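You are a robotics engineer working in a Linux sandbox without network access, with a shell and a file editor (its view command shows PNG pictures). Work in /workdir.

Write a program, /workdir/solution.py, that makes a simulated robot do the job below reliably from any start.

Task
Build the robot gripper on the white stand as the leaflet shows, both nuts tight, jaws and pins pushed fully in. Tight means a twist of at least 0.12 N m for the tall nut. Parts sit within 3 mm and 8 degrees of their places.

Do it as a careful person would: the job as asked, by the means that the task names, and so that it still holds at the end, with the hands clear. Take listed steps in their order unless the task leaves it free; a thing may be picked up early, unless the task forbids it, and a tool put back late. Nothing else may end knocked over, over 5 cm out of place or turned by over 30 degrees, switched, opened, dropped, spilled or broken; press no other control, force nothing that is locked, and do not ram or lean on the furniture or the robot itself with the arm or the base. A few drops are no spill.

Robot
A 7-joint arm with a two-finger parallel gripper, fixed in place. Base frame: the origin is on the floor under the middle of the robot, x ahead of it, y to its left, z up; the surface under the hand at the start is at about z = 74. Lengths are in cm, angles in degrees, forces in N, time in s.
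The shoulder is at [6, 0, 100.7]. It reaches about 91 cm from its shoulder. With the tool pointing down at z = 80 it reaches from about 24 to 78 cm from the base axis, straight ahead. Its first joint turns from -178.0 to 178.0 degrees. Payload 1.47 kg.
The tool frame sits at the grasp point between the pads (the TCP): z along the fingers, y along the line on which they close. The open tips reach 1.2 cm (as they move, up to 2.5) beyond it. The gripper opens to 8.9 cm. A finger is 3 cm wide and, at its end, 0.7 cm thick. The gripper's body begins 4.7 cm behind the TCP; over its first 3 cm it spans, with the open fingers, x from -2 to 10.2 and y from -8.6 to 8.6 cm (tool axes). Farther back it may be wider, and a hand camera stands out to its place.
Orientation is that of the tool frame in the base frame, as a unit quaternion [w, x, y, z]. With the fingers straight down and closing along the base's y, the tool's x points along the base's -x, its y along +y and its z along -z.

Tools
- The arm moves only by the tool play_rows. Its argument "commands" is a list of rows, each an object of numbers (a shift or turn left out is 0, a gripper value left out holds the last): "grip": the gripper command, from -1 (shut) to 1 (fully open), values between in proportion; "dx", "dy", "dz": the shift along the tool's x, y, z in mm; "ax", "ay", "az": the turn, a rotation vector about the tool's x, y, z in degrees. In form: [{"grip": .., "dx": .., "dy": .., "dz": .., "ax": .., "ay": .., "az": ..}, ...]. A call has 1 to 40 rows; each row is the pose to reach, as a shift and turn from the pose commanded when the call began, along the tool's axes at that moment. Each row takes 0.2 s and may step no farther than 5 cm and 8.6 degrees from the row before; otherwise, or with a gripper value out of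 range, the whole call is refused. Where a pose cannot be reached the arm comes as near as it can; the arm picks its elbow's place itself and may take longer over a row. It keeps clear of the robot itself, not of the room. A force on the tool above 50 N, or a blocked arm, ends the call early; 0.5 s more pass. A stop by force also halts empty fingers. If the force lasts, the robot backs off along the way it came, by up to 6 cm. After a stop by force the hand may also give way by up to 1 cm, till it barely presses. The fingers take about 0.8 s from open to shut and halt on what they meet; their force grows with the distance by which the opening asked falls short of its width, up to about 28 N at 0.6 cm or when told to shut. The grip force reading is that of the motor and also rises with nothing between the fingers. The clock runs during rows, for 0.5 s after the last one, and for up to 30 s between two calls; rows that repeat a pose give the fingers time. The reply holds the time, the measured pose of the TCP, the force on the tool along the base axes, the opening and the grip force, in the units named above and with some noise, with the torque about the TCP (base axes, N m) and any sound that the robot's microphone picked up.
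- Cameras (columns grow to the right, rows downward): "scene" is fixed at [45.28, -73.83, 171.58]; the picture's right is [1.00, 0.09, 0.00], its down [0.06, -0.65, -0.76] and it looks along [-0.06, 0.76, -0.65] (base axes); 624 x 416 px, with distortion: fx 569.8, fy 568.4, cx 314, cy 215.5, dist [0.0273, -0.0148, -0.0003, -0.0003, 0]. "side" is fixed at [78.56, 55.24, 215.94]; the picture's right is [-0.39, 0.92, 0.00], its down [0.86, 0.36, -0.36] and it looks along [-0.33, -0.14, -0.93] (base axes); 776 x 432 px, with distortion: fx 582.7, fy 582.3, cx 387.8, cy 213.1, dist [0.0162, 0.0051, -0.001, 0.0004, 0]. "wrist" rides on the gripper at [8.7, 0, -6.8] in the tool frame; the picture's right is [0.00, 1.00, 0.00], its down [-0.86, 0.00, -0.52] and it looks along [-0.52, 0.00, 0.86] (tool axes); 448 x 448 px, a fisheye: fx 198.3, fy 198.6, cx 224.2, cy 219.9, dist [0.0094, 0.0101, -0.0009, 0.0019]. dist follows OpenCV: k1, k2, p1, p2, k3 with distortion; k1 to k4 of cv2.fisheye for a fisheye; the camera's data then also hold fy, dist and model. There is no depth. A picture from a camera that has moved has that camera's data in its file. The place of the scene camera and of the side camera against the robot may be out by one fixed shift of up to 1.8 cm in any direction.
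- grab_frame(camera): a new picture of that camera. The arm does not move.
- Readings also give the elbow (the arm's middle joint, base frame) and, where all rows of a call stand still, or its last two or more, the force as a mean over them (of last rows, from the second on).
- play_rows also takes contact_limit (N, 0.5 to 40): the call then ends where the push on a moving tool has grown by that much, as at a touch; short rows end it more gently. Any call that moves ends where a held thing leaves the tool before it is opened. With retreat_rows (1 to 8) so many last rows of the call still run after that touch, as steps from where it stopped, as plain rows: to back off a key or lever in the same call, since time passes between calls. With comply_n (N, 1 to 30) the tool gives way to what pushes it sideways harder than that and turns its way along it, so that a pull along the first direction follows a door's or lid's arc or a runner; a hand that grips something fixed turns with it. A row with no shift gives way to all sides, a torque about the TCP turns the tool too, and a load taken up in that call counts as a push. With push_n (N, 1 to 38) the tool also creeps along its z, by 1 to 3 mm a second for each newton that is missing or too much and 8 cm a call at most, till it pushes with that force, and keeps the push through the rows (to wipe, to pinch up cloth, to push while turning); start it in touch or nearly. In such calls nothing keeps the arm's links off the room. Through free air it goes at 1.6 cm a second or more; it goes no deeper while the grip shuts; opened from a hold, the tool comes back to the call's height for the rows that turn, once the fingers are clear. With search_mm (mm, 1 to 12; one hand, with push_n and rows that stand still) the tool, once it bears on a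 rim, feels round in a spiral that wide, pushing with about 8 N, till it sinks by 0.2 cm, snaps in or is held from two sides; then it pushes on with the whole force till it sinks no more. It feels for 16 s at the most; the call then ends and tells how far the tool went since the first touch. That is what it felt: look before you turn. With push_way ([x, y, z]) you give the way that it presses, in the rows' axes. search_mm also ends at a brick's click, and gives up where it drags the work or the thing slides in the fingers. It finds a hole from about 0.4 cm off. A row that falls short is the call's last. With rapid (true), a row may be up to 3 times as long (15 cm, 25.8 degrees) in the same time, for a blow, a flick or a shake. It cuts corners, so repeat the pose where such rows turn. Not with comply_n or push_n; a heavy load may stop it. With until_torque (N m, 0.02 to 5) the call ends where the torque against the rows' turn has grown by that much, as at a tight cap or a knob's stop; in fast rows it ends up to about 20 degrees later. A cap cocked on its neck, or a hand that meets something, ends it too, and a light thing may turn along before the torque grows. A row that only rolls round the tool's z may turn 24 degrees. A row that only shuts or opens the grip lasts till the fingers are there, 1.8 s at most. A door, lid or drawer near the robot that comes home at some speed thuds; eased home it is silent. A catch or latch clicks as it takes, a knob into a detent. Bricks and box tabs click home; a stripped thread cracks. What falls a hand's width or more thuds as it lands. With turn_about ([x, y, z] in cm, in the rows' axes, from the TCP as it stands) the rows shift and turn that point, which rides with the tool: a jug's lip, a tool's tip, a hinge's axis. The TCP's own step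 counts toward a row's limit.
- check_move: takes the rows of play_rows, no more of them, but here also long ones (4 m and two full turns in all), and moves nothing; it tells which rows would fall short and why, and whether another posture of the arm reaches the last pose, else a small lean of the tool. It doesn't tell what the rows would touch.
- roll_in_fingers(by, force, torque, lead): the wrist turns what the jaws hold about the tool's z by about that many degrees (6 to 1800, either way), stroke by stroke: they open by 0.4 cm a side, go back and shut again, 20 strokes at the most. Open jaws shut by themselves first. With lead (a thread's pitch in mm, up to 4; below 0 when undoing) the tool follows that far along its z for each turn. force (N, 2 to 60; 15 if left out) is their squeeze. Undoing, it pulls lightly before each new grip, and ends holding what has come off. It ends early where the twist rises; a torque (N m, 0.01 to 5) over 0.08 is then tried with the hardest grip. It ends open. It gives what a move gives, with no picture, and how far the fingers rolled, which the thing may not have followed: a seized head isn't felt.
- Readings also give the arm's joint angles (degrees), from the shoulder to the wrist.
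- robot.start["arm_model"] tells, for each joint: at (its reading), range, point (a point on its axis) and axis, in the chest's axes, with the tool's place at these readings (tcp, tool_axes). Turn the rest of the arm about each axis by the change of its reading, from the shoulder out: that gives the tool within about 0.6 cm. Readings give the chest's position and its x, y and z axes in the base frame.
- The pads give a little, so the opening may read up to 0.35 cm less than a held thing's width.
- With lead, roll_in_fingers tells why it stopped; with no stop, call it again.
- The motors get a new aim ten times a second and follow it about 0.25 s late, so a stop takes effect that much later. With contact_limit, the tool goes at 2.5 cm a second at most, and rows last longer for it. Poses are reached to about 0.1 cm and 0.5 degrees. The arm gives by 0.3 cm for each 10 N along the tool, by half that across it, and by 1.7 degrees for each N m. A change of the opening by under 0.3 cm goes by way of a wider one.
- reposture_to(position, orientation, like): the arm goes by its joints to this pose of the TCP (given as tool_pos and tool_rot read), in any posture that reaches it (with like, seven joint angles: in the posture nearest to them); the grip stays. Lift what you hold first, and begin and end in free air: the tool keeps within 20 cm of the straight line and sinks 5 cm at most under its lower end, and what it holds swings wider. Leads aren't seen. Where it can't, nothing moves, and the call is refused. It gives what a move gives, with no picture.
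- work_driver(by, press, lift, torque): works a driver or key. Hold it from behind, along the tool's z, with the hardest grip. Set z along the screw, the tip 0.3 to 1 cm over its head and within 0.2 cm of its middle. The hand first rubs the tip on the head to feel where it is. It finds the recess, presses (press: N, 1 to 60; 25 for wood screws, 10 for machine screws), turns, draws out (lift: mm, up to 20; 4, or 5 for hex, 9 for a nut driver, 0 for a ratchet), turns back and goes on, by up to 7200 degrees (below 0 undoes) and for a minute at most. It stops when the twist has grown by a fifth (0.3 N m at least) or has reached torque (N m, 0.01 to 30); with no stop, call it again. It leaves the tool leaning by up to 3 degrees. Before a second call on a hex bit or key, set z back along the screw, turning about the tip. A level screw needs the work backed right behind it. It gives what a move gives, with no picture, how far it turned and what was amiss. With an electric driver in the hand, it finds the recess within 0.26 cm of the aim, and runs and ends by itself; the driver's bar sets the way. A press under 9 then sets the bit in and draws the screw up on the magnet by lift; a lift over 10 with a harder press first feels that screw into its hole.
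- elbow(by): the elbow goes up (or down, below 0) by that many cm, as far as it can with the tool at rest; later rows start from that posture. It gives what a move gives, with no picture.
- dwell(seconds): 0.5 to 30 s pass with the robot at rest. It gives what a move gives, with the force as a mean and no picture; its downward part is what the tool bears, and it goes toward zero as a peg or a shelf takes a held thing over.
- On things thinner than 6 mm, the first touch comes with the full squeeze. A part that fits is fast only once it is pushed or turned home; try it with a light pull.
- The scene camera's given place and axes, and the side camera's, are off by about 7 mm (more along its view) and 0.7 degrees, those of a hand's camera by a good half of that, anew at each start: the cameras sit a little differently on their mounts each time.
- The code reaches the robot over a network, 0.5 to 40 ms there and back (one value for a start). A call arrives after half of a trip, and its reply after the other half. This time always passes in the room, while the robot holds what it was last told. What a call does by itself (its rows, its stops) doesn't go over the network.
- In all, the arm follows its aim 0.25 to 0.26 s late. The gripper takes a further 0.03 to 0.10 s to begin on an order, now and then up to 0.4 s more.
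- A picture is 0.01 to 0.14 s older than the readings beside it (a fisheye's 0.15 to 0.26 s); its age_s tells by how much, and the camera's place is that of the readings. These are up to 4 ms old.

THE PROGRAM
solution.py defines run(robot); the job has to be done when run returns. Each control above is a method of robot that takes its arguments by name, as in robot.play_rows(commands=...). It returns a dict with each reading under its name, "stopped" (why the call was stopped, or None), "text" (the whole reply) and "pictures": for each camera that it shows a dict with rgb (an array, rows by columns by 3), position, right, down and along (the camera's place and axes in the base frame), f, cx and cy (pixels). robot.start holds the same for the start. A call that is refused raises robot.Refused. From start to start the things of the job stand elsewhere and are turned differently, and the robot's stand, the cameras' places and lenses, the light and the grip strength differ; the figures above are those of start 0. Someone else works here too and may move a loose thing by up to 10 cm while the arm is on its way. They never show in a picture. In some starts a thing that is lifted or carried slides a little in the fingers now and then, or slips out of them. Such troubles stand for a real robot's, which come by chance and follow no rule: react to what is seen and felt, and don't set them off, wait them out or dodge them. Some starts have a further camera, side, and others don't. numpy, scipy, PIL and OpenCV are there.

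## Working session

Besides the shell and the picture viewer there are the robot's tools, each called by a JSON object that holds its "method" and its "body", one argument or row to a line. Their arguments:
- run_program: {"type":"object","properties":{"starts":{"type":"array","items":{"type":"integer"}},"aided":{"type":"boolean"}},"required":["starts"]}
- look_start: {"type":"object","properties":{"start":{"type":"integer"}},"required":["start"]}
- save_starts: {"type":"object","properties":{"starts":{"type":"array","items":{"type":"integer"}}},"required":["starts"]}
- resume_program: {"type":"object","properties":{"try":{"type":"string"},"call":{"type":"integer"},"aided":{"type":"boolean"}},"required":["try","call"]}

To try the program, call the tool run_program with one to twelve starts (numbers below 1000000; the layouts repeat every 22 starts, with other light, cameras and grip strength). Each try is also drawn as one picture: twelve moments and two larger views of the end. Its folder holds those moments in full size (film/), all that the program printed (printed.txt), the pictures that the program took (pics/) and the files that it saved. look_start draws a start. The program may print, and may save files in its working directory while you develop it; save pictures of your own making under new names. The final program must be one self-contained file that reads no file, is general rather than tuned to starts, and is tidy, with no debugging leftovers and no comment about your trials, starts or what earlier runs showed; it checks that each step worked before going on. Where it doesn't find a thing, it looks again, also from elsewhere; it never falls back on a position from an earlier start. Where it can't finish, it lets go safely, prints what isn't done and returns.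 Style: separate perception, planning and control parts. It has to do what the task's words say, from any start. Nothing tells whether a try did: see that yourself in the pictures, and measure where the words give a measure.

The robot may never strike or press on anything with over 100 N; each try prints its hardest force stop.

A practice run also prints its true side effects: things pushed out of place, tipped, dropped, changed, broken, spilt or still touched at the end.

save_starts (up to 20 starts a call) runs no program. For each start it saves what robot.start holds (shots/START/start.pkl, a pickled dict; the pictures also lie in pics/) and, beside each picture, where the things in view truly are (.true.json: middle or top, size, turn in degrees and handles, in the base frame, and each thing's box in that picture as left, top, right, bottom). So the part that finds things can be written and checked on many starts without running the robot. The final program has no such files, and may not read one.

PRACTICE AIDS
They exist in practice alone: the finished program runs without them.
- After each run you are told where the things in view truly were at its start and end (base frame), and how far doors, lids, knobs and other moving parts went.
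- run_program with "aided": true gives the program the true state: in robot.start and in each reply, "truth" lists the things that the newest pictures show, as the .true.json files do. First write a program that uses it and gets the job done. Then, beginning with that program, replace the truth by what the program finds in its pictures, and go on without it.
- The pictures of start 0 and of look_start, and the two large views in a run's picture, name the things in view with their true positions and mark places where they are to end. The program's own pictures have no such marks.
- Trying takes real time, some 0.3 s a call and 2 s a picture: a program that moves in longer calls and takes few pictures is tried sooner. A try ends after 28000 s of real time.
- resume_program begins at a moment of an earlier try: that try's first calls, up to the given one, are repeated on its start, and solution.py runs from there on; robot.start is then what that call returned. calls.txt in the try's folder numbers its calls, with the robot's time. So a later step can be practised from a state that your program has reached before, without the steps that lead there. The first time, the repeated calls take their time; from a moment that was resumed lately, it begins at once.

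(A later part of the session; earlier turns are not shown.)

```bash
cd /workdir; cat src/12_kinds.py src/20_views.py
```

```text
ROUND = 0
SIDES = (X, -X, Y, -Y)


@dataclass(eq=False)
class Kind:
    """A kind of part."""
    name: str
    solid: Solid
    material: int      # the material that gives it away in a picture
    symmetry: int      # how many turns about its z look alike, or ROUND
    rests: tuple       # its directions that point up when it lies on a level surface, usual first
    count: int = 1
    reversible: bool = False      # whether it is the same upside down

    @cached_property
    def mark(self):
        """The middle of its telling material."""
        skin = self.solid.skin
        return skin[skin[:, 6] == self.material, :3].mean(0)


KINDS = {kind.name: kind for kind in (
    Kind("gasket", GASKET, BLUE, 2, (Z,), reversible=True),
    Kind("pad", PAD, ORANGE, 1, (Z, *SIDES, -Z), 2),
    Kind("pin", PIN, RED, ROUND, (X, -Z), 2),
    Kind("sensor", SENSOR, YELLOW, ROUND, (Z, X, -Z)),
    Kind("piston", PISTON, BRASS, ROUND, (Z, unit(X - 0.4 * Z))),
    Kind("nut", NUT, BRASS, ROUND, (Z, X, -Z), 2),
    Kind("housing", HOUSING, METAL, 1, (Z, X, Y, -Y, -Z)),
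    Kind("guide", GUIDE, SLATE, 2, (Z, -Z)),
    Kind("adapter", ADAPTER, BLACK, 2, (Z,), reversible=True),
    Kind("finger", FINGER, BLACK, 1, (Z, *SIDES), 2),
    Kind("spring", SPRING, BLACK, ROUND, (Z, X), reversible=True),
    Kind("jaw", JAW, METAL, 2, (Z, X, Y), 2))}


@dataclass(eq=False)
class Part:
    kind: Kind
    pose: np.ndarray = None      # None while it is held or has not been found
    last_seen: np.ndarray = None

    def lose(self):
        self.last_seen, self.pose = self.middle, None

    @property
    def middle(self):
        return apply(self.pose, self.kind.solid.middle)


GROUND_CELL = 0.1
GROUND_CORNER = np.array([-60.0, -21.0])


@cache
def ground_map(shrink):
    """Heights of the table and what is fixed to it, in the stand's frame, with everything
    narrowed (or, below 0, widened) by so many cells."""
    heights = np.full((580, 1200), TABLE_IN_STAND, np.float32)
    tops = [rings[-1] for solid in (*MATS, *FIXTURES, STAND) for _, rings in solid.rings]
    for top in tops:
        cells = np.round((top[:, :2] - GROUND_CORNER) / GROUND_CELL).astype(np.int32)
        cv2.fillPoly(heights, [cells], float(top[0, 2]))
    kernel = np.ones((2 * abs(shrink) + 1,) * 2, np.uint8)
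    return (cv2.erode if shrink > 0 else cv2.dilate)(heights, kernel)


@dataclass
class Scene:
    """What is known about the table: the poses of the stand, the leaflet and the parts."""
    stand: np.ndarray
    leaflet: np.ndarray = None
    parts: list = field(default_factory=lambda: [
        Part(kind) for kind in KINDS.values() for _ in range(kind.count)])
    fitted: dict = field(default_factory=dict)     # the parts on the stand, by their steps' titles

    def loose(self):
        return [part for part in self.parts
                if part.pose is not None and part not in self.fitted.values()]

    def things(self, *without):
        """Pairs of solid and pose, the flat and far ones first."""
        things = [(solid, self.stand) for solid in MATS]
        if self.leaflet is not None:
            things.append((LEAFLET, self.leaflet))
        things += [(solid, self.stand) for solid in (*FIXTURES, STAND)]
        return things + [(part.kind.solid, part.pose) for part in self.parts
                         if part.pose is not None and part not in without]

    def cloud(self, *without):
        """Points all over the stand, the fixtures and the parts."""
        return np.vstack([apply(pose, solid.points) for solid, pose in self.things(*without)
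                          if solid not in (*MATS, LEAFLET)]).astype(np.float32)

    def ground(self, points, shrink=0):
        """The height of the fixed surface under each point."""
        return self._heights(ground_map(shrink), points)

    def skyline(self, *without):
        """A function that gives the height of the topmost surface, parts included, at points."""
        heights, cloud = np.full_like(ground_map(0), TABLE_IN_STAND), self.cloud(*without)
        cells = np.round(self._cells(cloud)).astype(int).T[::-1]
        np.maximum.at(heights.ravel(), np.ravel_multi_index(cells, heights.shape, "clip"),
                      cloud[:, 2] - self.stand[2, 3])
        heights = cv2.morphologyEx(heights, cv2.MORPH_CLOSE, np.ones((5, 5), np.uint8))
        return partial(self._heights, np.maximum(heights, ground_map(0)))

    def _cells(self, points):
        local = (points[..., :2] - self.stand[:2, 3]) @ self.stand[:2, :2]
        return (local - GROUND_CORNER) / GROUND_CELL

    def _heights(self, heights, points):
        return look_up(heights, self._cells(points), cv2.INTER_NEAREST) + self.stand[2, 3]
# ======================================================================================
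# Perception
# ======================================================================================

EDGE_CONTRAST = 4.0
EDGE_DIRECTIONS = 8
TONE_SCALE = 32

# Colours are logarithmic and relative to the mats' grey: lightness, warmth and greenness, with
# the bluish tint of shade taken out. A material is a mixture of (share, mean, spread).
COLOUR_AXES = (np.array([[1 / 3, 1, -0.5], [1 / 3, 0, 1], [1 / 3, -1, -0.5]])
               @ np.array([[1, -0.45, 0.16], [0, 1, 0], [0, 0, 1]]))
COLOUR_BINS = (np.arange(-2.4, 0.9, 0.12), np.arange(-1.4, 1.5, 0.025), np.arange(-0.45, 0.4, 0.0125))
MATERIAL_COLOURS = {
    TABLE: [(0.7, (-0.22, -0.02, 0.11), (0.16, 0.04, 0.02)),
            (0.3, (-0.5, -0.04, 0.14), (0.25, 0.05, 0.02))],
    MAT: [(0.85, (-0.02, 0.0, 0.0), (0.17, 0.035, 0.014)),
          (0.15, (-0.45, 0.05, 0.0), (0.25, 0.05, 0.02))],
    METAL: [(0.3, (-0.63, -0.06, 0.03), (0.3, 0.11, 0.05)),
            (0.45, (-0.16, -0.09, 0.0), (0.23, 0.06, 0.018)),
            (0.25, (0.3, -0.18, 0.02), (0.18, 0.06, 0.02))],
    BLACK: [(0.55, (-1.25, 0.0, 0.02), (0.45, 0.1, 0.06)),
            (0.45, (-0.9, -0.11, 0.0), (0.33, 0.065, 0.022))],
    SLATE: [(0.47, (-1.0, -0.13, 0.01), (0.36, 0.1, 0.035)),
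            (0.53, (-0.32, -0.13, 0.0), (0.29, 0.055, 0.017))],
    BLUE: [(0.4, (-0.4, -0.9, 0.07), (0.25, 0.22, 0.05)),
           (0.6, (-0.44, -1.24, 0.16), (0.25, 0.15, 0.04))],
    ORANGE: [(0.5, (-0.8, 1.25, -0.06), (0.35, 0.38, 0.05)),
             (0.5, (-0.2, 0.95, -0.04), (0.2, 0.26, 0.035))],
    YELLOW: [(0.45, (-0.5, 1.3, 0.32), (0.27, 0.2, 0.06)),
             (0.55, (-0.29, 0.8, 0.18), (0.27, 0.22, 0.05))],
    BRASS: [(0.78, (-0.4, 0.58, 0.08), (0.33, 0.17, 0.04)),
            (0.17, (0.16, 0.28, 0.09), (0.2, 0.16, 0.05)),
            (0.05, (0.4, -0.09, 0.04), (0.15, 0.08, 0.025))],
    RED: [(0.6, (-0.45, 0.75, -0.33), (0.28, 0.2, 0.1)),
          (0.4, (-0.66, 1.15, -0.45), (0.28, 0.18, 0.07))],
    PAPER: [(0.7, (0.2, -0.05, 0.02), (0.2, 0.06, 0.02)),
            (0.3, (-0.5, 0.1, 0.0), (0.6, 0.3, 0.05))],
    ROOM: [(1.0, (-0.3, -0.3, 0.04), (0.4, 0.2, 0.04)),
           (0.7, (-1.2, -0.1, 0.02), (0.4, 0.12, 0.05)),
           (0.5, (0.0, -0.12, 0.01), (0.3, 0.07, 0.02))]}


def look_up(image, pixels, interpolation=cv2.INTER_LINEAR):
    """The image's values at any array of pixels."""
    flat = pixels.reshape(-1, 2).astype(np.float32)
    padded = np.pad(flat, ((0, -len(flat) % 256), (0, 0))).reshape(-1, 256, 2)
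    values = cv2.remap(image, padded, None, interpolation, borderMode=cv2.BORDER_REPLICATE)
    values = values.reshape((-1,) + image.shape[2:])[:len(flat)]
    return values.reshape(pixels.shape[:-1] + image.shape[2:])


def colour_of(rgb):
    return np.log(rgb + np.float32(10)) @ COLOUR_AXES


@cache
def colour_density(material):
    """How likely a material is to show each colour of the COLOUR_BINS."""
    colours = lattice(*COLOUR_BINS).reshape(-1, 3)
    return sum(share / np.prod(spread) * (1 + (((colours - mean) / spread) ** 2).sum(1) / 9) ** -6
               for share, mean, spread in MATERIAL_COLOURS[material]).astype(np.float32)


@cache
def stray_density():
    """The same for whatever may show where something else is expected."""
    return (0.15 * (colour_density(TABLE) + colour_density(MAT)) + 0.05
            + 0.02 * sum(map(colour_density, MATERIAL_COLOURS)))


class View:
    """A picture, with the lens and the pose of the camera that took it."""

    def __init__(self, picture):
        self.rgb = np.ascontiguousarray(picture["rgb"], np.uint8)
        u, _, v = np.linalg.svd(np.column_stack([picture[k] for k in ("right", "down", "along")]))
        self.given_pose = shift(picture["position"])
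        self.given_pose[:3, :3] = u @ v
        self.pose = self.given_pose
        self.tool = None
        self.grey = None
        self.focal = np.array([picture["f"], picture.get("fy", picture["f"])])
        self.centre = np.array([picture["cx"], picture["cy"]])
        self.distortion = np.array(picture.get("dist", np.zeros(5)))
        self.fisheye = picture.get("model") == "fisheye"
        self.usable = np.zeros(self.rgb.shape[:2], np.uint8)
        self.usable[2:-2, 2:-2] = 1
        if self.fisheye:
            size = np.array(self.usable.shape)
            offsets = lattice(*map(np.arange, size)) - size / 2
            self.usable[np.linalg.norm(offsets, axis=-1) > size.min() / 2 - 6] = 0

    @property
    def eye(self):
        return self.pose[:3, 3]

    def project(self, points):
        x, y, z = np.moveaxis((points - self.eye) @ self.pose[:3, :3], -1, 0)
        k = self.distortion
        if self.fisheye:
            r = np.hypot(x, y) + 1e-9
            t = np.arctan2(r, z)
            s = t * t
            scale = t * (1 + s * (k[0] + s * (k[1] + s * (k[2] + s * k[3])))) / r
            u, v = x * scale, y * scale
        else:
            x, y = (np.clip(w / np.maximum(z, 1e-3), -1.5, 1.5) for w in (x, y))
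            s = x * x + y * y
            scale = 1 + s * (k[0] + s * (k[1] + s * k[4]))
            u = x * scale + 2 * k[2] * x * y + k[3] * (s + 2 * x * x)
            v = y * scale + 2 * k[3] * x * y + k[2] * (s + 2 * y * y)
        return np.stack([u, v], -1) * self.focal + self.centre

    def shows(self, pixels):
        return look_up(self.usable, pixels, cv2.INTER_NEAREST)

    def paint(self, image, points, value, convex=True):
        """Fills the hull of these points, or the loop through them, in an image."""
        pixels = np.round(np.clip(self.project(points), -2000, 2000) * 8).astype(np.int32)
        cv2.fillPoly(image, [cv2.convexHull(pixels) if convex else pixels], value, shift=3)

    def ride_on_hand(self, tcp, gap, mount_error):
        """Places the hand's camera by the reading of the TCP, and marks what the hand hides."""
        self.tool = self.given_pose @ inverse(CAMERA_IN_TOOL)
        self.tool[:3, 3] = tcp
        self.given_pose = self.tool @ CAMERA_IN_TOOL
        self.pose = self.given_pose @ mount_error
        free = np.ones_like(self.usable)
        for box, side in product(hand_boxes(gap)[:7], (1, -1)):
            self.paint(free, apply(self.tool, box_edges(box, 1.5) * (1, side, 1)), 0)
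        free[int(0.87 * len(free)):] = 0
        self.usable &= cv2.erode(free, np.ones((5, 5), np.uint8))

    def expected_materials(self, scene, without=None):
        """The material that each pixel would show if only the known things were there."""
        image = np.full(self.usable.shape, ROOM, np.uint8)
        self.paint(image, apply(scene.stand, TABLE_RIM), TABLE, convex=False)
        for solid, pose in scene.things(without):
            for material, rings in solid.rings:
                if solid.reach > 12:
                    for ring in rings:
                        self.paint(image, apply(pose, ring), material, convex=False)
                if solid.reach <= 12 or material == PAPER:
                    self.paint(image, apply(pose, np.vstack(rings)), material)
        return image

    @cached_property
    def colour_bins(self):
        colours = colour_of(cv2.GaussianBlur(self.rgb.astype(np.float32), (0, 0), 0.6)) - self.grey
        cells = [np.round((colours[..., i] - bins[0]) / (bins[1] - bins[0])).astype(int)
                 for i, bins in enumerate(COLOUR_BINS)]
        return np.ravel_multi_index(cells, tuple(map(len, COLOUR_BINS)), "clip").astype(np.int32)

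    def likeness(self, material, expected):
        """From -1 to 1, how much more each pixel looks like a material than like the expected."""
        other = stray_density()[self.colour_bins]
        for known in np.flatnonzero(np.bincount(expected.ravel())):
            where = expected == known
            other[where] += colour_density(known)[self.colour_bins[where]] * (0.8 if known <= MAT else 2)
        own = colour_density(material)[self.colour_bins]
        return (own - other) / (own + other) * self.usable

    @cached_property
    def tones(self):
        """Brightness and two colour differences."""
        tones = cv2.cvtColor(self.rgb.astype(np.float32), cv2.COLOR_RGB2YCrCb)
        tones = cv2.GaussianBlur(tones * np.float32([1, 1.3, 1.3]), (0, 0), 0.5)
        return np.round(tones * TONE_SCALE).astype(np.int16)

    @cached_property
    def edge_distances(self):
        """For each edge direction, the distance to the nearest such edge in eighths of a pixel."""
        gx, gy = (cv2.Sobel(self.tones, cv2.CV_16S, *order, scale=1 / 8) for order in ((1, 0), (0, 1)))
        level = EDGE_CONTRAST * TONE_SCALE
        edges = cv2.Canny(gx, gy, 0.55 * level, level, L2gradient=True) > 0
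        gx, gy = gx.astype(np.float32), gy.astype(np.float32)
        doubled = np.arctan2(2 * dot(gx, gy), dot(gx, gx) - dot(gy, gy)) + np.pi
        maps = []
        for index in range(EDGE_DIRECTIONS):
            alike = edges & (np.cos(doubled - 2 * np.pi * index / EDGE_DIRECTIONS) > 0.68)
            distances = cv2.distanceTransform((~alike).astype(np.uint8), cv2.DIST_L2, 3)
            maps.append(np.where(self.usable, np.minimum(8 * distances, 254), 255).astype(np.uint8))
        return np.array(maps)

    def match_edges(self, points, tangents, span):
        """Seeks the picture's edges within a span of pixels across the given ones.

        Gives each edge's normal (in pixels per cm), the offset to the match (in pixels),
        how distinct the match is (0 to 1) and whether the picture shows the place.
        """
        normals = unit(np.cross(tangents, points - self.eye))
        pixels = self.project(points)
        across = (self.project(points + 0.02 * normals) - pixels) / 0.02
        scale = np.linalg.norm(across, axis=-1, keepdims=True) + 1e-9
        across = across / scale
        along = across[..., ::-1] * (0.8, -0.8)
        pitch = 0.5 if span <= 2.5 else 1.0
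        taps = np.arange(-np.ceil(span / pitch) - 2, np.ceil(span / pitch) + 3) * pitch
        probes = (pixels[..., None, :] + taps[:, None] * across[..., None, :]).astype(np.float32)
        left, right = (look_up(self.tones, probes + side * along[..., None, :].astype(np.float32))
                       / np.float32(TONE_SCALE) for side in (-1, 1))
        both, sideways = left + right, (left - right)[..., 1:-1, :] / 1.6
        slope = (both[..., 2:, :] - both[..., :-2, :]) / (4 * pitch)
        strength = np.sqrt(np.maximum(dot(slope, slope) - 1.5 * dot(sideways, sideways), 0))
        before, here, after = strength[..., :-2], strength[..., 1:-1], strength[..., 2:]
        distinct = here ** 2 / (here ** 2 + EDGE_CONTRAST ** 2) * (here >= before) * (here > after)
        merit = distinct * here ** 0.4 * np.exp(-(taps[2:-2] / span) ** 2 * 1.5, dtype=np.float32)
        best = merit.argmax(-1)[..., None]
        before, here, after, distinct = (np.take_along_axis(a, best, -1)[..., 0]
                                         for a in (before, here, after, distinct))
        vertex = np.clip(0.5 * (after - before) / (2 * here - before - after + 1e-6), -0.5, 0.5)
        shown = self.shows(pixels)
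        return normals * scale, taps[2:-2][best[..., 0]] + pitch * vertex, distinct * shown, shown


def edge_equations(view, points, tangents, lengths, pivot, span):
    """Linear equations for the small shift and turn (radians, about a pivot) that bring these
    edges on to the picture's: rows, right sides and weights."""
    normals, offsets, distinct, _ = view.match_edges(points, tangents, span)
    rows = np.concatenate([normals, np.cross(points - pivot, normals)], -1)
    return rows, offsets, lengths * distinct / (1 + (offsets / (0.35 * span)) ** 2)


def nudge(step, pivot):
    """The pose of a small shift and turn as edge_equations has them."""
    return shift(step[..., :3]) @ turn_about(pivot, np.degrees(step[..., 3:]))


def in_sight(points, eye, things):
    """Whether none of the things stands between each point and the eye."""
    seen = np.ones(points.shape[:-1], bool)
    middle = points.reshape(-1, 3).mean(0)
    for solid, pose in things:
        if solid.reach < 12 and np.linalg.norm(apply(pose, solid.middle) - middle) < solid.reach + 7:
            local = apply(inverse(pose), points)
            directions = unit(apply(inverse(pose), eye) - local)
            skipped = np.maximum(dot(solid.middle - local, directions) - solid.reach, 0.12)
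            seen &= ~solid.hides(local + skipped[..., None] * directions, directions)
    return seen


def seen_outline(solid, pose, view, hidden_by=()):
    points, tangents, lengths = (a[0] for a in solid.outline(apply(inverse(pose), view.eye)[None]))
    seen = (lengths > 0) & in_sight(apply(pose, points), view.eye, hidden_by)
    return points[seen], tangents[seen], lengths[seen]


def calibrate(things, views, spans):
    """Fits the poses of things, given as (solid, pose), together with the error of the camera's
    mount, which it applies to the views. Returns the poses and that error."""
    poses = [pose for _, pose in things]
    error = inverse(views[0].given_pose) @ views[0].pose
    size = 6 * len(things) + 6
    for span in spans:
        matrix, right = np.diag(np.tile([0.5, 0.5, 0.5, 20, 20, 20], size // 6)), np.zeros(size)
        for (index, (solid, _)), view in product(enumerate(things), views):
            pose = poses[index]
            points, tangents, lengths = seen_outline(solid, pose, view)
            points = apply(pose, points)
            own, offsets, weights = edge_equations(view, points, rotate(pose, tangents), lengths,
                                                   pose[:3, 3], span)
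            rows = np.zeros((len(own), size))
            rows[:, 6 * index:6 * index + 6] = own
            rows[:, -6:-3] = -own[:, :3] @ view.pose[:3, :3]
            rows[:, -3:] = -np.cross(points - view.eye, own[:, :3]) @ view.pose[:3, :3]
            matrix += (rows.T * weights) @ rows
            right += (rows.T * weights) @ offsets
        steps = np.linalg.solve(matrix, right).reshape(-1, 6)
        poses = [nudge(step, pose[:3, 3]) @ pose for step, pose in zip(steps, poses)]
        error = error @ nudge(steps[-1], np.zeros(3))
        for view in views:
            view.pose = view.given_pose @ error
    return poses, error


def refine(solid, pose, views, spans=(2.5, 2, 2, 1.5, 1.5), stiffness=3.0 * np.eye(6), hidden_by=()):
    """The pose nearby at which the solid's edges agree best with the views. The stiffness holds
    back each step of the shift and the turn."""
    for index, span in enumerate(spans):
        if index % 3 == 0:
            outlines = [seen_outline(solid, pose, view, hidden_by) for view in views]
        pivot = apply(pose, solid.middle)
        matrix, right = stiffness.copy(), np.zeros(6)
        for view, (points, tangents, lengths) in zip(views, outlines):
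            rows, offsets, weights = edge_equations(view, apply(pose, points),
                                                    rotate(pose, tangents), lengths, pivot, span)
            matrix += (rows.T * weights) @ rows
            right += (rows.T * weights) @ offsets
        pose = nudge(np.linalg.solve(matrix, right), pivot) @ pose
    return pose
```

```bash
cd /workdir; cat src/21_locate.py src/22_bench.py
```

```text
COLOUR_WEIGHT = 1.2
CHANCE_SUPPORT = 0.3
LEVEL_ONLY = np.diag([3.0, 3.0, 1e9, 1e9, 1e9, 3.0])


@dataclass
class Fit:
    """A pose of a part, with the evidence for it in total and as a share of what is possible."""
    pose: np.ndarray
    score: float
    edges: float
    colour: float
    shown: float

    @property
    def quality(self):
        return 0.7 * self.edges + 0.3 * self.colour


@cache
def attitudes(kind, lean):
    """Turns of a part that leave it within an angle of one of its ways of lying."""
    step = np.clip(np.degrees(0.9 / kind.solid.reach), 8, 20)
    if kind.symmetry == ROUND:
        ups = rotate(turn(np.arange(step, 180, step)[:, None] * Y), Z[None])[:, 0]
    else:
        ups = sphere_points(int(41253 / (1.3 * step) ** 2))
        ups = ups[ups[:, 0] + ups[:, 1] >= 0] if kind.symmetry == 2 else ups
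    off = np.min([angle_between(ups, rest) for rest in kind.rests], axis=0)
    turns = []
    for up in [*kind.rests, *ups[(off <= lean) & (off > 0.4 * step)]]:
        period = 360
        if abs(up[2]) > 0.999:
            period = 360 / kind.symmetry if kind.symmetry else step
        yaws = np.linspace(0, period, round(period / step), endpoint=False)
        turns.append(turn(yaws[:, None] * Z) @ turn(swing(up, Z)))
    return np.vstack(turns)


def usual_lean(kind):
    """How far a part leans that rests on a mat's edge or the like."""
    return min(40, 120 / kind.solid.reach)


class Finder:
    """Finds the pose of one kind of part in some views, given what else is known to be there."""

    def __init__(self, kind, views, scene, without=None):
        self.kind, self.solid, self.views, self.scene = kind, kind.solid, views, scene
        self.materials = sorted({block.material for block in self.solid.filled})
        self.others, self.skyline = scene.things(without), scene.skyline(without)
        self.likeness = {}
        for view in views:
            expected = view.expected_materials(scene, without)
            self.likeness[view] = np.array([view.likeness(m, expected) for m in self.materials])

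    def search(self, around, radius, lean, guesses=()):
        """The best fit with the part's mark within a radius of a place."""
        supports = [partial(self.scene.ground, shrink=1)]
        under = around + 0.6 * self.solid.reach * sphere_points(30)
        if np.mean(self.skyline(under) > self.scene.ground(under) + 0.3) > 0.1:
            supports.append(self.skyline)
        poses = np.vstack([self._scan(around, radius, lean, support) for support in supports])
        for keep, reaches in ((14, (0.45, 0.35, 0.3)), (8, (0.3, 0.2, 0.15))):
            poses = self._align(poses, reaches)
            poses = poses[np.argsort(-self._scores(poses)[0])[:keep]]
        finalists = []
        for pose in poses:
            if len(finalists) < 4 and not any(self.alike(pose, other) for other in finalists):
                finalists.append(pose)
        fits = [self.polish(pose) for pose in (*finalists, *guesses)]
        return max(fits, key=lambda fit: fit.score)

    def polish(self, pose):
        """The fit next to a pose; a part that seems to lie flat is taken to lie exactly so."""
        if self.kind.reversible and pose[2, 2] < 0:
            pose = pose @ turn_about(self.solid.middle, 180 * X)
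        pose = refine(self.solid, pose, self.views, hidden_by=self.others)
        fit = self.judge(pose)
        up = pose[2, :3]
        rests = self.kind.rests
        if self.kind.symmetry == ROUND:
            rests = [np.r_[unit(up[:2]) * np.hypot(*rest[:2]), rest[2]] for rest in rests]
        elif self.kind.symmetry == 2:
            rests = [*rests, *(rest * (-1, -1, 1) for rest in rests)]
        rest = max(rests, key=lambda rest: rest @ up)
        level = turn_about(apply(pose, self.solid.middle), swing(rotate(pose, rest), Z)) @ pose
        height = self._height_over_ground(level)
        if angle_between(up, rest) < 9 and abs(height) < 0.3:
            level = refine(self.solid, shift(0, 0, -height) @ level, self.views, (2, 1.5, 1.5),
                           LEVEL_ONLY, self.others)
            flat = self.judge(level)
            flat.score += 0.08 * abs(flat.score)
            if flat.score > fit.score or angle_between(up, rest) * self.solid.reach < 4:
                return flat
        return fit

    def judge(self, pose):
        """The fit at just this pose, with a discount if a part is unlikely to lie so."""
        fit = self.evidence(pose)
        points = apply(pose, self.solid.points)
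        sunk, afloat = -self._height_over_ground(pose), (points[:, 2] - self.skyline(points)).min()
        doubt = np.clip(0.5 * (sunk - 0.2), 0, 0.5) + np.clip(0.2 * (afloat - 0.2), 0, 0.25)
        doubt += 0.03 * (pose[2, 2] < -0.5)
        fit.score -= doubt * abs(fit.score)
        return fit

    def evidence(self, pose):
        return Fit(pose, *(float(value[0]) for value in self._scores(pose[None], exact=True)))

    def alike(self, a, b, distance=0.3, angle=12):
        """Whether two poses put the part in much the same place."""
        apart = np.linalg.norm(apply(a, self.solid.middle) - apply(b, self.solid.middle))
        return apart < distance and attitude_difference(self.kind, a, b) < angle

    def _height_over_ground(self, pose):
        points = apply(pose, self.solid.points)
        return (points[:, 2] - self.scene.ground(points, 2)).min()

    def _sketch(self, view, poses, exact=False):
        """The outline and the faces that a view has of the part at each pose."""
        eyes = apply(inverse(poses), view.eye[None])[:, 0]
        if exact:
            outline, faces = self.solid.outline(eyes), self.solid.faces(eyes, 500)
            outline = [a[:, outline[2].any(0)] for a in outline]
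        else:
            nearest = ((eyes - self.solid.middle) @ VIEW_DIRECTIONS.T).argmax(1)
            outline, faces = ([a[nearest] for a in sketch] for sketch in self.solid.sketches)
        return ((apply(poses, outline[0]), rotate(poses, outline[1]), outline[2]),
                (apply(poses, faces[0]), np.searchsorted(self.materials, faces[1][..., 0]), faces[2]))

    def _scan(self, around, radius, lean, support):
        """Tries attitudes on a grid of places, resting on a support; gives the best poses."""
        pitch = 0.22 + 0.04 * self.solid.reach
        steps = np.arange(-round(radius / pitch), round(radius / pitch) + 1) * pitch
        offsets = lattice(steps, steps, [0]).reshape(-1, 3)
        offsets = offsets[np.linalg.norm(offsets, axis=1) < radius + pitch / 2]
        turns = shift(around) @ attitudes(self.kind, lean) @ shift(-self.kind.mark)
        scores, poses = [], []
        for batch in np.array_split(turns, min(len(turns), 1 + len(turns) * len(offsets) // 2500)):
            points = apply(batch, self.solid.points[:160]).astype(np.float32)
            lowest = np.argsort(points[..., 2], axis=1)[:, :80 if self.solid.high[2] > 2 else None]
            points = np.take_along_axis(points, lowest[..., None], 1)[:, None]
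            ground = support(points[..., :2] + offsets[:, None, :2].astype(np.float32))
            moves = offsets + (ground - points[..., 2]).max(-1)[..., None] * Z
            total = sum(self._scan_view(view, batch, moves, around) for view in self.views)
            best = np.argsort(-total, axis=1)[:, :1 + 8 // len(turns)]
            index = np.arange(len(batch))[:, None], best
            scores.append(total[index].ravel())
            poses.append((shift(moves[index]) @ batch[:, None]).reshape(-1, 4, 4))
        return np.vstack(poses)[np.argsort(-np.concatenate(scores))[:48 if lean else 20]]

    def _scan_view(self, view, poses, moves, around):
        usual = np.median(moves, axis=1)
        (points, tangents, lengths), (spots, materials, areas) = self._sketch(view, shift(usual) @ poses)
        height, width = view.usable.shape

        def cells(pixels):
            pixels = np.round(pixels).astype(np.int32)
            return pixels[..., 1] * width + pixels[..., 0]

        moved = cells(view.project(around + moves) - view.project(around + usual)[:, None])[..., None]
        pixels = view.project(points)
        way = view.project(points + 0.02 * tangents) - pixels
        direction = np.round(np.arctan2(way[..., 1], way[..., 0]) / np.pi * EDGE_DIRECTIONS)
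        plane = (direction % EDGE_DIRECTIONS).astype(np.int32) * (height * width)
        tolerance = 0.7 + 0.15 * view.focal[0] / np.linalg.norm(around - view.eye)
        worth = np.r_[np.exp(-0.5 * (np.arange(255) / 8 / tolerance) ** 2) - 0.4, 0].astype(np.float32)
        edges = worth[view.edge_distances.take((plane + cells(pixels))[:, None] + moved, mode="clip")]
        plane = materials.astype(np.int32) * (height * width)
        colours = self.likeness[view].take((plane + cells(view.project(spots)))[:, None] + moved,
                                           mode="clip")
        return (edges @ lengths[..., None].astype(np.float32)
                + COLOUR_WEIGHT * colours @ areas[..., None].astype(np.float32))[..., 0]

    def _align(self, poses, reaches):
        """Draws many poses at once toward the edges that lie within each reach in turn."""
        for reach in reaches:
            pivots = apply(poses, self.solid.middle[None])
            matrix, right = np.tile(6.0 * np.eye(6), (len(poses), 1, 1)), 0
            for view in self.views:
                span = max(1.5, reach * view.focal[0] / np.linalg.norm(pivots[0] - view.eye))
                rows, offsets, weights = edge_equations(view, *self._sketch(view, poses)[0],
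                                                        pivots, span)
                weighted = np.swapaxes(rows * weights[..., None], 1, 2)
                matrix, right = matrix + weighted @ rows, right + weighted @ offsets[..., None]
            poses = nudge(1.3 * np.linalg.solve(matrix, right)[..., 0], pivots[:, 0]) @ poses
        return poses

    def _scores(self, poses, exact=False):
        """For each pose: the score, and the shares of its edges found, of its faces rightly
        coloured and of its edges in the pictures."""
        found = length = colour = area = whole = 1e-6
        for view in self.views:
            (points, tangents, lengths), (spots, materials, areas) = self._sketch(view, poses, exact)
            whole += lengths.sum(1)
            if exact:
                lengths = lengths * in_sight(points, view.eye, self.others)
                areas = areas * in_sight(spots, view.eye, self.others)
            _, offsets, distinct, shown = view.match_edges(points, tangents, 1.5)
            found += (lengths * distinct * np.exp(-0.5 * (offsets / 0.8) ** 2)).sum(1)
            length += (lengths * shown).sum(1)
            pixels = view.project(spots)
            for index, likeness in enumerate(self.likeness[view]):
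                colour += (areas * (materials == index) * look_up(likeness, pixels)).sum(1)
            area += (areas * view.shows(pixels)).sum(1)
        score = (found - CHANCE_SUPPORT * length + COLOUR_WEIGHT * colour) / len(self.views)
        return score, found / (length + 0.1), colour / (area + 0.01), length / whole


def attitude_difference(kind, a, b):
    """The angle between two poses of a part, not counting turns that change nothing."""
    if kind.symmetry == ROUND:
        return angle_between(a[:3, 2], b[:3, 2])
    return min(separation(a, b @ turn(360 / kind.symmetry * i * Z))[1] for i in range(kind.symmetry))


def best_views(views, point, count):
    """A few views that show a point from near by and from different sides."""
    views = [view for view in views
             if view.shows(view.project(point + 1.5 * sphere_points(12))).mean() > 0.8]
    chosen = []
    while views and len(chosen) < count:
        def merit(view):
            apart = min([angle_between(view.eye - point, other.eye - point) for other in chosen] + [50])
            return (10 + apart) / np.linalg.norm(view.eye - point) ** 2

        chosen.append(max(views, key=merit))
        views.remove(chosen[-1])
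    return chosen


def likely_places(kind, views, scene, count, ruled_out):
    """The places on the table where the views show most of a kind's material that nothing known
    accounts for, each with the strength of that sign."""
    cell = 0.4
    places = apply(scene.stand, lattice(np.arange(-58, 58, cell), np.arange(-20, 36, cell), [0])[:, :, 0])
    places[..., 2] = cv2.medianBlur(np.float32(scene.skyline(*scene.loose())(places)), 5)
    heights = sorted({round(float(kind.mark @ up - (kind.solid.points @ up).min()), 1)
                      for up in kind.rests[:2]})
    signs, weights = np.zeros((2, len(heights)) + places.shape[:2], np.float32)
    for view in views:
        likeness = view.likeness(kind.material, view.expected_materials(scene))
        distances = np.linalg.norm(places - view.eye, axis=-1)
        near = distances < 2.1 * (view.eye[2] - TABLE_Z)
        for index, height in enumerate(heights):
            pixels = view.project(places[near] + height * Z)
            weight = view.shows(pixels) * (30 / distances[near]) ** 2
            signs[index, near] += weight * (look_up(likeness, pixels) + 1) / 2
            weights[index, near] += weight
    size = np.sort(kind.solid.high - kind.solid.low)[1]
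    signs = cv2.GaussianBlur((signs / (weights + 0.15)).max(0) ** 2, (0, 0), 0.25 * size / cell)
    if scene.leaflet is not None:
        signs[LEAFLET.distance(apply(inverse(scene.leaflet), places)) < 0.5] = 0
    for place in ruled_out:
        signs[np.linalg.norm(places[..., :2] - place[:2], axis=-1) < 2] = 0
    found = []
    for _ in range(count):
        index = np.unravel_index(signs.argmax(), signs.shape)
        found.append((places[index] + heights[-1] * Z, signs[index]))
        signs[np.linalg.norm(places[..., :2] - places[index][:2], axis=-1) < 1 + 0.6 * size] = 0
    return found


def overlap(kind, pose, scene, without=None):
    """The share of a part at a pose that would lie inside of, or right on, other known things."""
    points = apply(pose, kind.solid.points[:200])
    return np.any([solid.distance(apply(inverse(where), points)) < 0.08
                   for solid, where in scene.things(without) if solid not in MATS], axis=0).mean()


SURE_QUALITY = 0.58
LEAST_QUALITY = 0.33
ABSENT_QUALITY = 0.1


def spot(kind, views, scene, ruled_out=()):
    """The best fit of a part of this kind that the scene does not hold yet, or None."""
    places = likely_places(kind, views, scene, 5, ruled_out)
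    finders = [(place, Finder(kind, best_views(views, place, 4), scene))
               for place, sign in places if sign > max(0.04, 0.3 * places[0][1])]
    best = None
    for lean, (place, finder) in product((0, usual_lean(kind)), finders):
        if len(finder.views) < 2:
            continue
        fit = finder.search(place, 0.5 + 0.25 * kind.solid.reach, lean)
        if overlap(kind, fit.pose, scene) < 0.25 and (best is None or fit.score > best.score):
            best = fit
            if best.quality > SURE_QUALITY:
                break
    return best if best and best.quality > LEAST_QUALITY else None
def find_stand_roughly(views):
    """The stand's pose, from the pattern that it makes with the grey mats on the green table.
    Returns it with the pattern's correlation."""
    cell = 0.8
    ground = lattice(np.arange(-110, 110, cell), np.arange(-110, 110, cell), [TABLE_Z + 0.8])[:, :, 0]
    grey = np.zeros(ground.shape[:2], np.float32)
    seen = np.zeros_like(grey)
    for view in views:
        pixels = view.project(ground)
        green = np.log(look_up(view.rgb, pixels) + 8.0) @ (-0.5, 1, -0.5)
        grey += view.shows(pixels) * np.clip((0.12 - green) / 0.06, -1, 1)
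        seen += view.shows(pixels)
    grey /= np.maximum(seen, 1)
    window = lattice(*[np.arange(-60, 61) * cell] * 2, [TABLE_IN_STAND + 0.4])[:, :, 0]
    best, best_pose = -np.inf, None
    for yaw in range(0, 360, 3):
        points = rotate(turn(-yaw * Z), window)
        inside = np.any([np.all((points > solid.low) & (points < solid.high), -1)
                         for solid in (STAND, *MATS)], axis=0)
        around = np.all(np.abs(points[..., :2] - (0, -1.5)) < (44, 16.5), -1)
        pattern = around * (inside - inside[around].mean())
        scores = cv2.filter2D(grey, -1, pattern / np.abs(pattern).sum(), borderType=cv2.BORDER_CONSTANT)
        scores[unit(ground[..., :2]) @ turn(yaw * Z)[:2, 1] < 0.2] = -1
        if scores.max() > best:
            x, y, _ = ground.reshape(-1, 3)[scores.argmax()]
            best, best_pose = scores.max(), shift(x, y, TABLE_Z - TABLE_IN_STAND) @ turn(yaw * Z)
    return best_pose, best


def levelled(pose):
    return turn_about(pose[:3, 3], swing(pose[:3, 2], Z)) @ pose


def mat_grey(views, stand):
    """The colour that the mats have in these views."""
    points = apply(stand, np.vstack([mat.skin[mat.skin[:, 5] > 0.9, :3] for mat in MATS]))
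    colours = []
    for view in views:
        pixels = view.project(points)
        colours.append(look_up(view.rgb, pixels)[view.shows(pixels) > 0])
    return np.median(colour_of(np.vstack(colours)), axis=0)


def find_leaflet(views, stand):
    """The leaflet's pose: where paper meets the green table in front of it and beside it."""
    half = LEAFLET.high[0]
    across = np.linspace(0.5 - half, half - 0.5, 15)
    sides = np.array([-1, 1])
    paper = rotate(LEAFLET_LEAN, np.vstack([
        lattice(across, [0], [0.7, 2.0]).reshape(-1, 3),
        lattice(sides * (half - 1), [0], np.arange(1, 9)).reshape(-1, 3)]))
    table = np.vstack([
        lattice(across, [-0.8, -2.0], [0]).reshape(-1, 3),
        rotate(LEAFLET_LEAN, lattice(sides * (half + 1), [0], np.arange(0, 4, 0.5)).reshape(-1, 3))])
    greens = [view.likeness(TABLE, np.full(view.usable.shape, PAPER)) for view in views]
    best = np.array([0.0, 22.0, 0.0])
    for spread, steps in (((24, 12, 27), (17, 17, 13)), ((4, 2, 5), (11, 9, 11))):
        trials = best + lattice(*(np.linspace(-s, s, n) for s, n in zip(spread, steps))).reshape(-1, 3)
        poses = (stand @ shift(trials * (1, 1, 0) + TABLE_IN_STAND * Z) @ turn(trials * Z))
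        scores = sum(look_up(green, view.project(apply(poses, table))).sum(1)
                     - look_up(green, view.project(apply(poses, paper))).sum(1)
                     for view, green in zip(views, greens))
        best, pose = trials[scores.argmax()], poses[scores.argmax()]
    return refine(LEAFLET, pose, views, (4, 3, 3, 2), LEVEL_ONLY)
```

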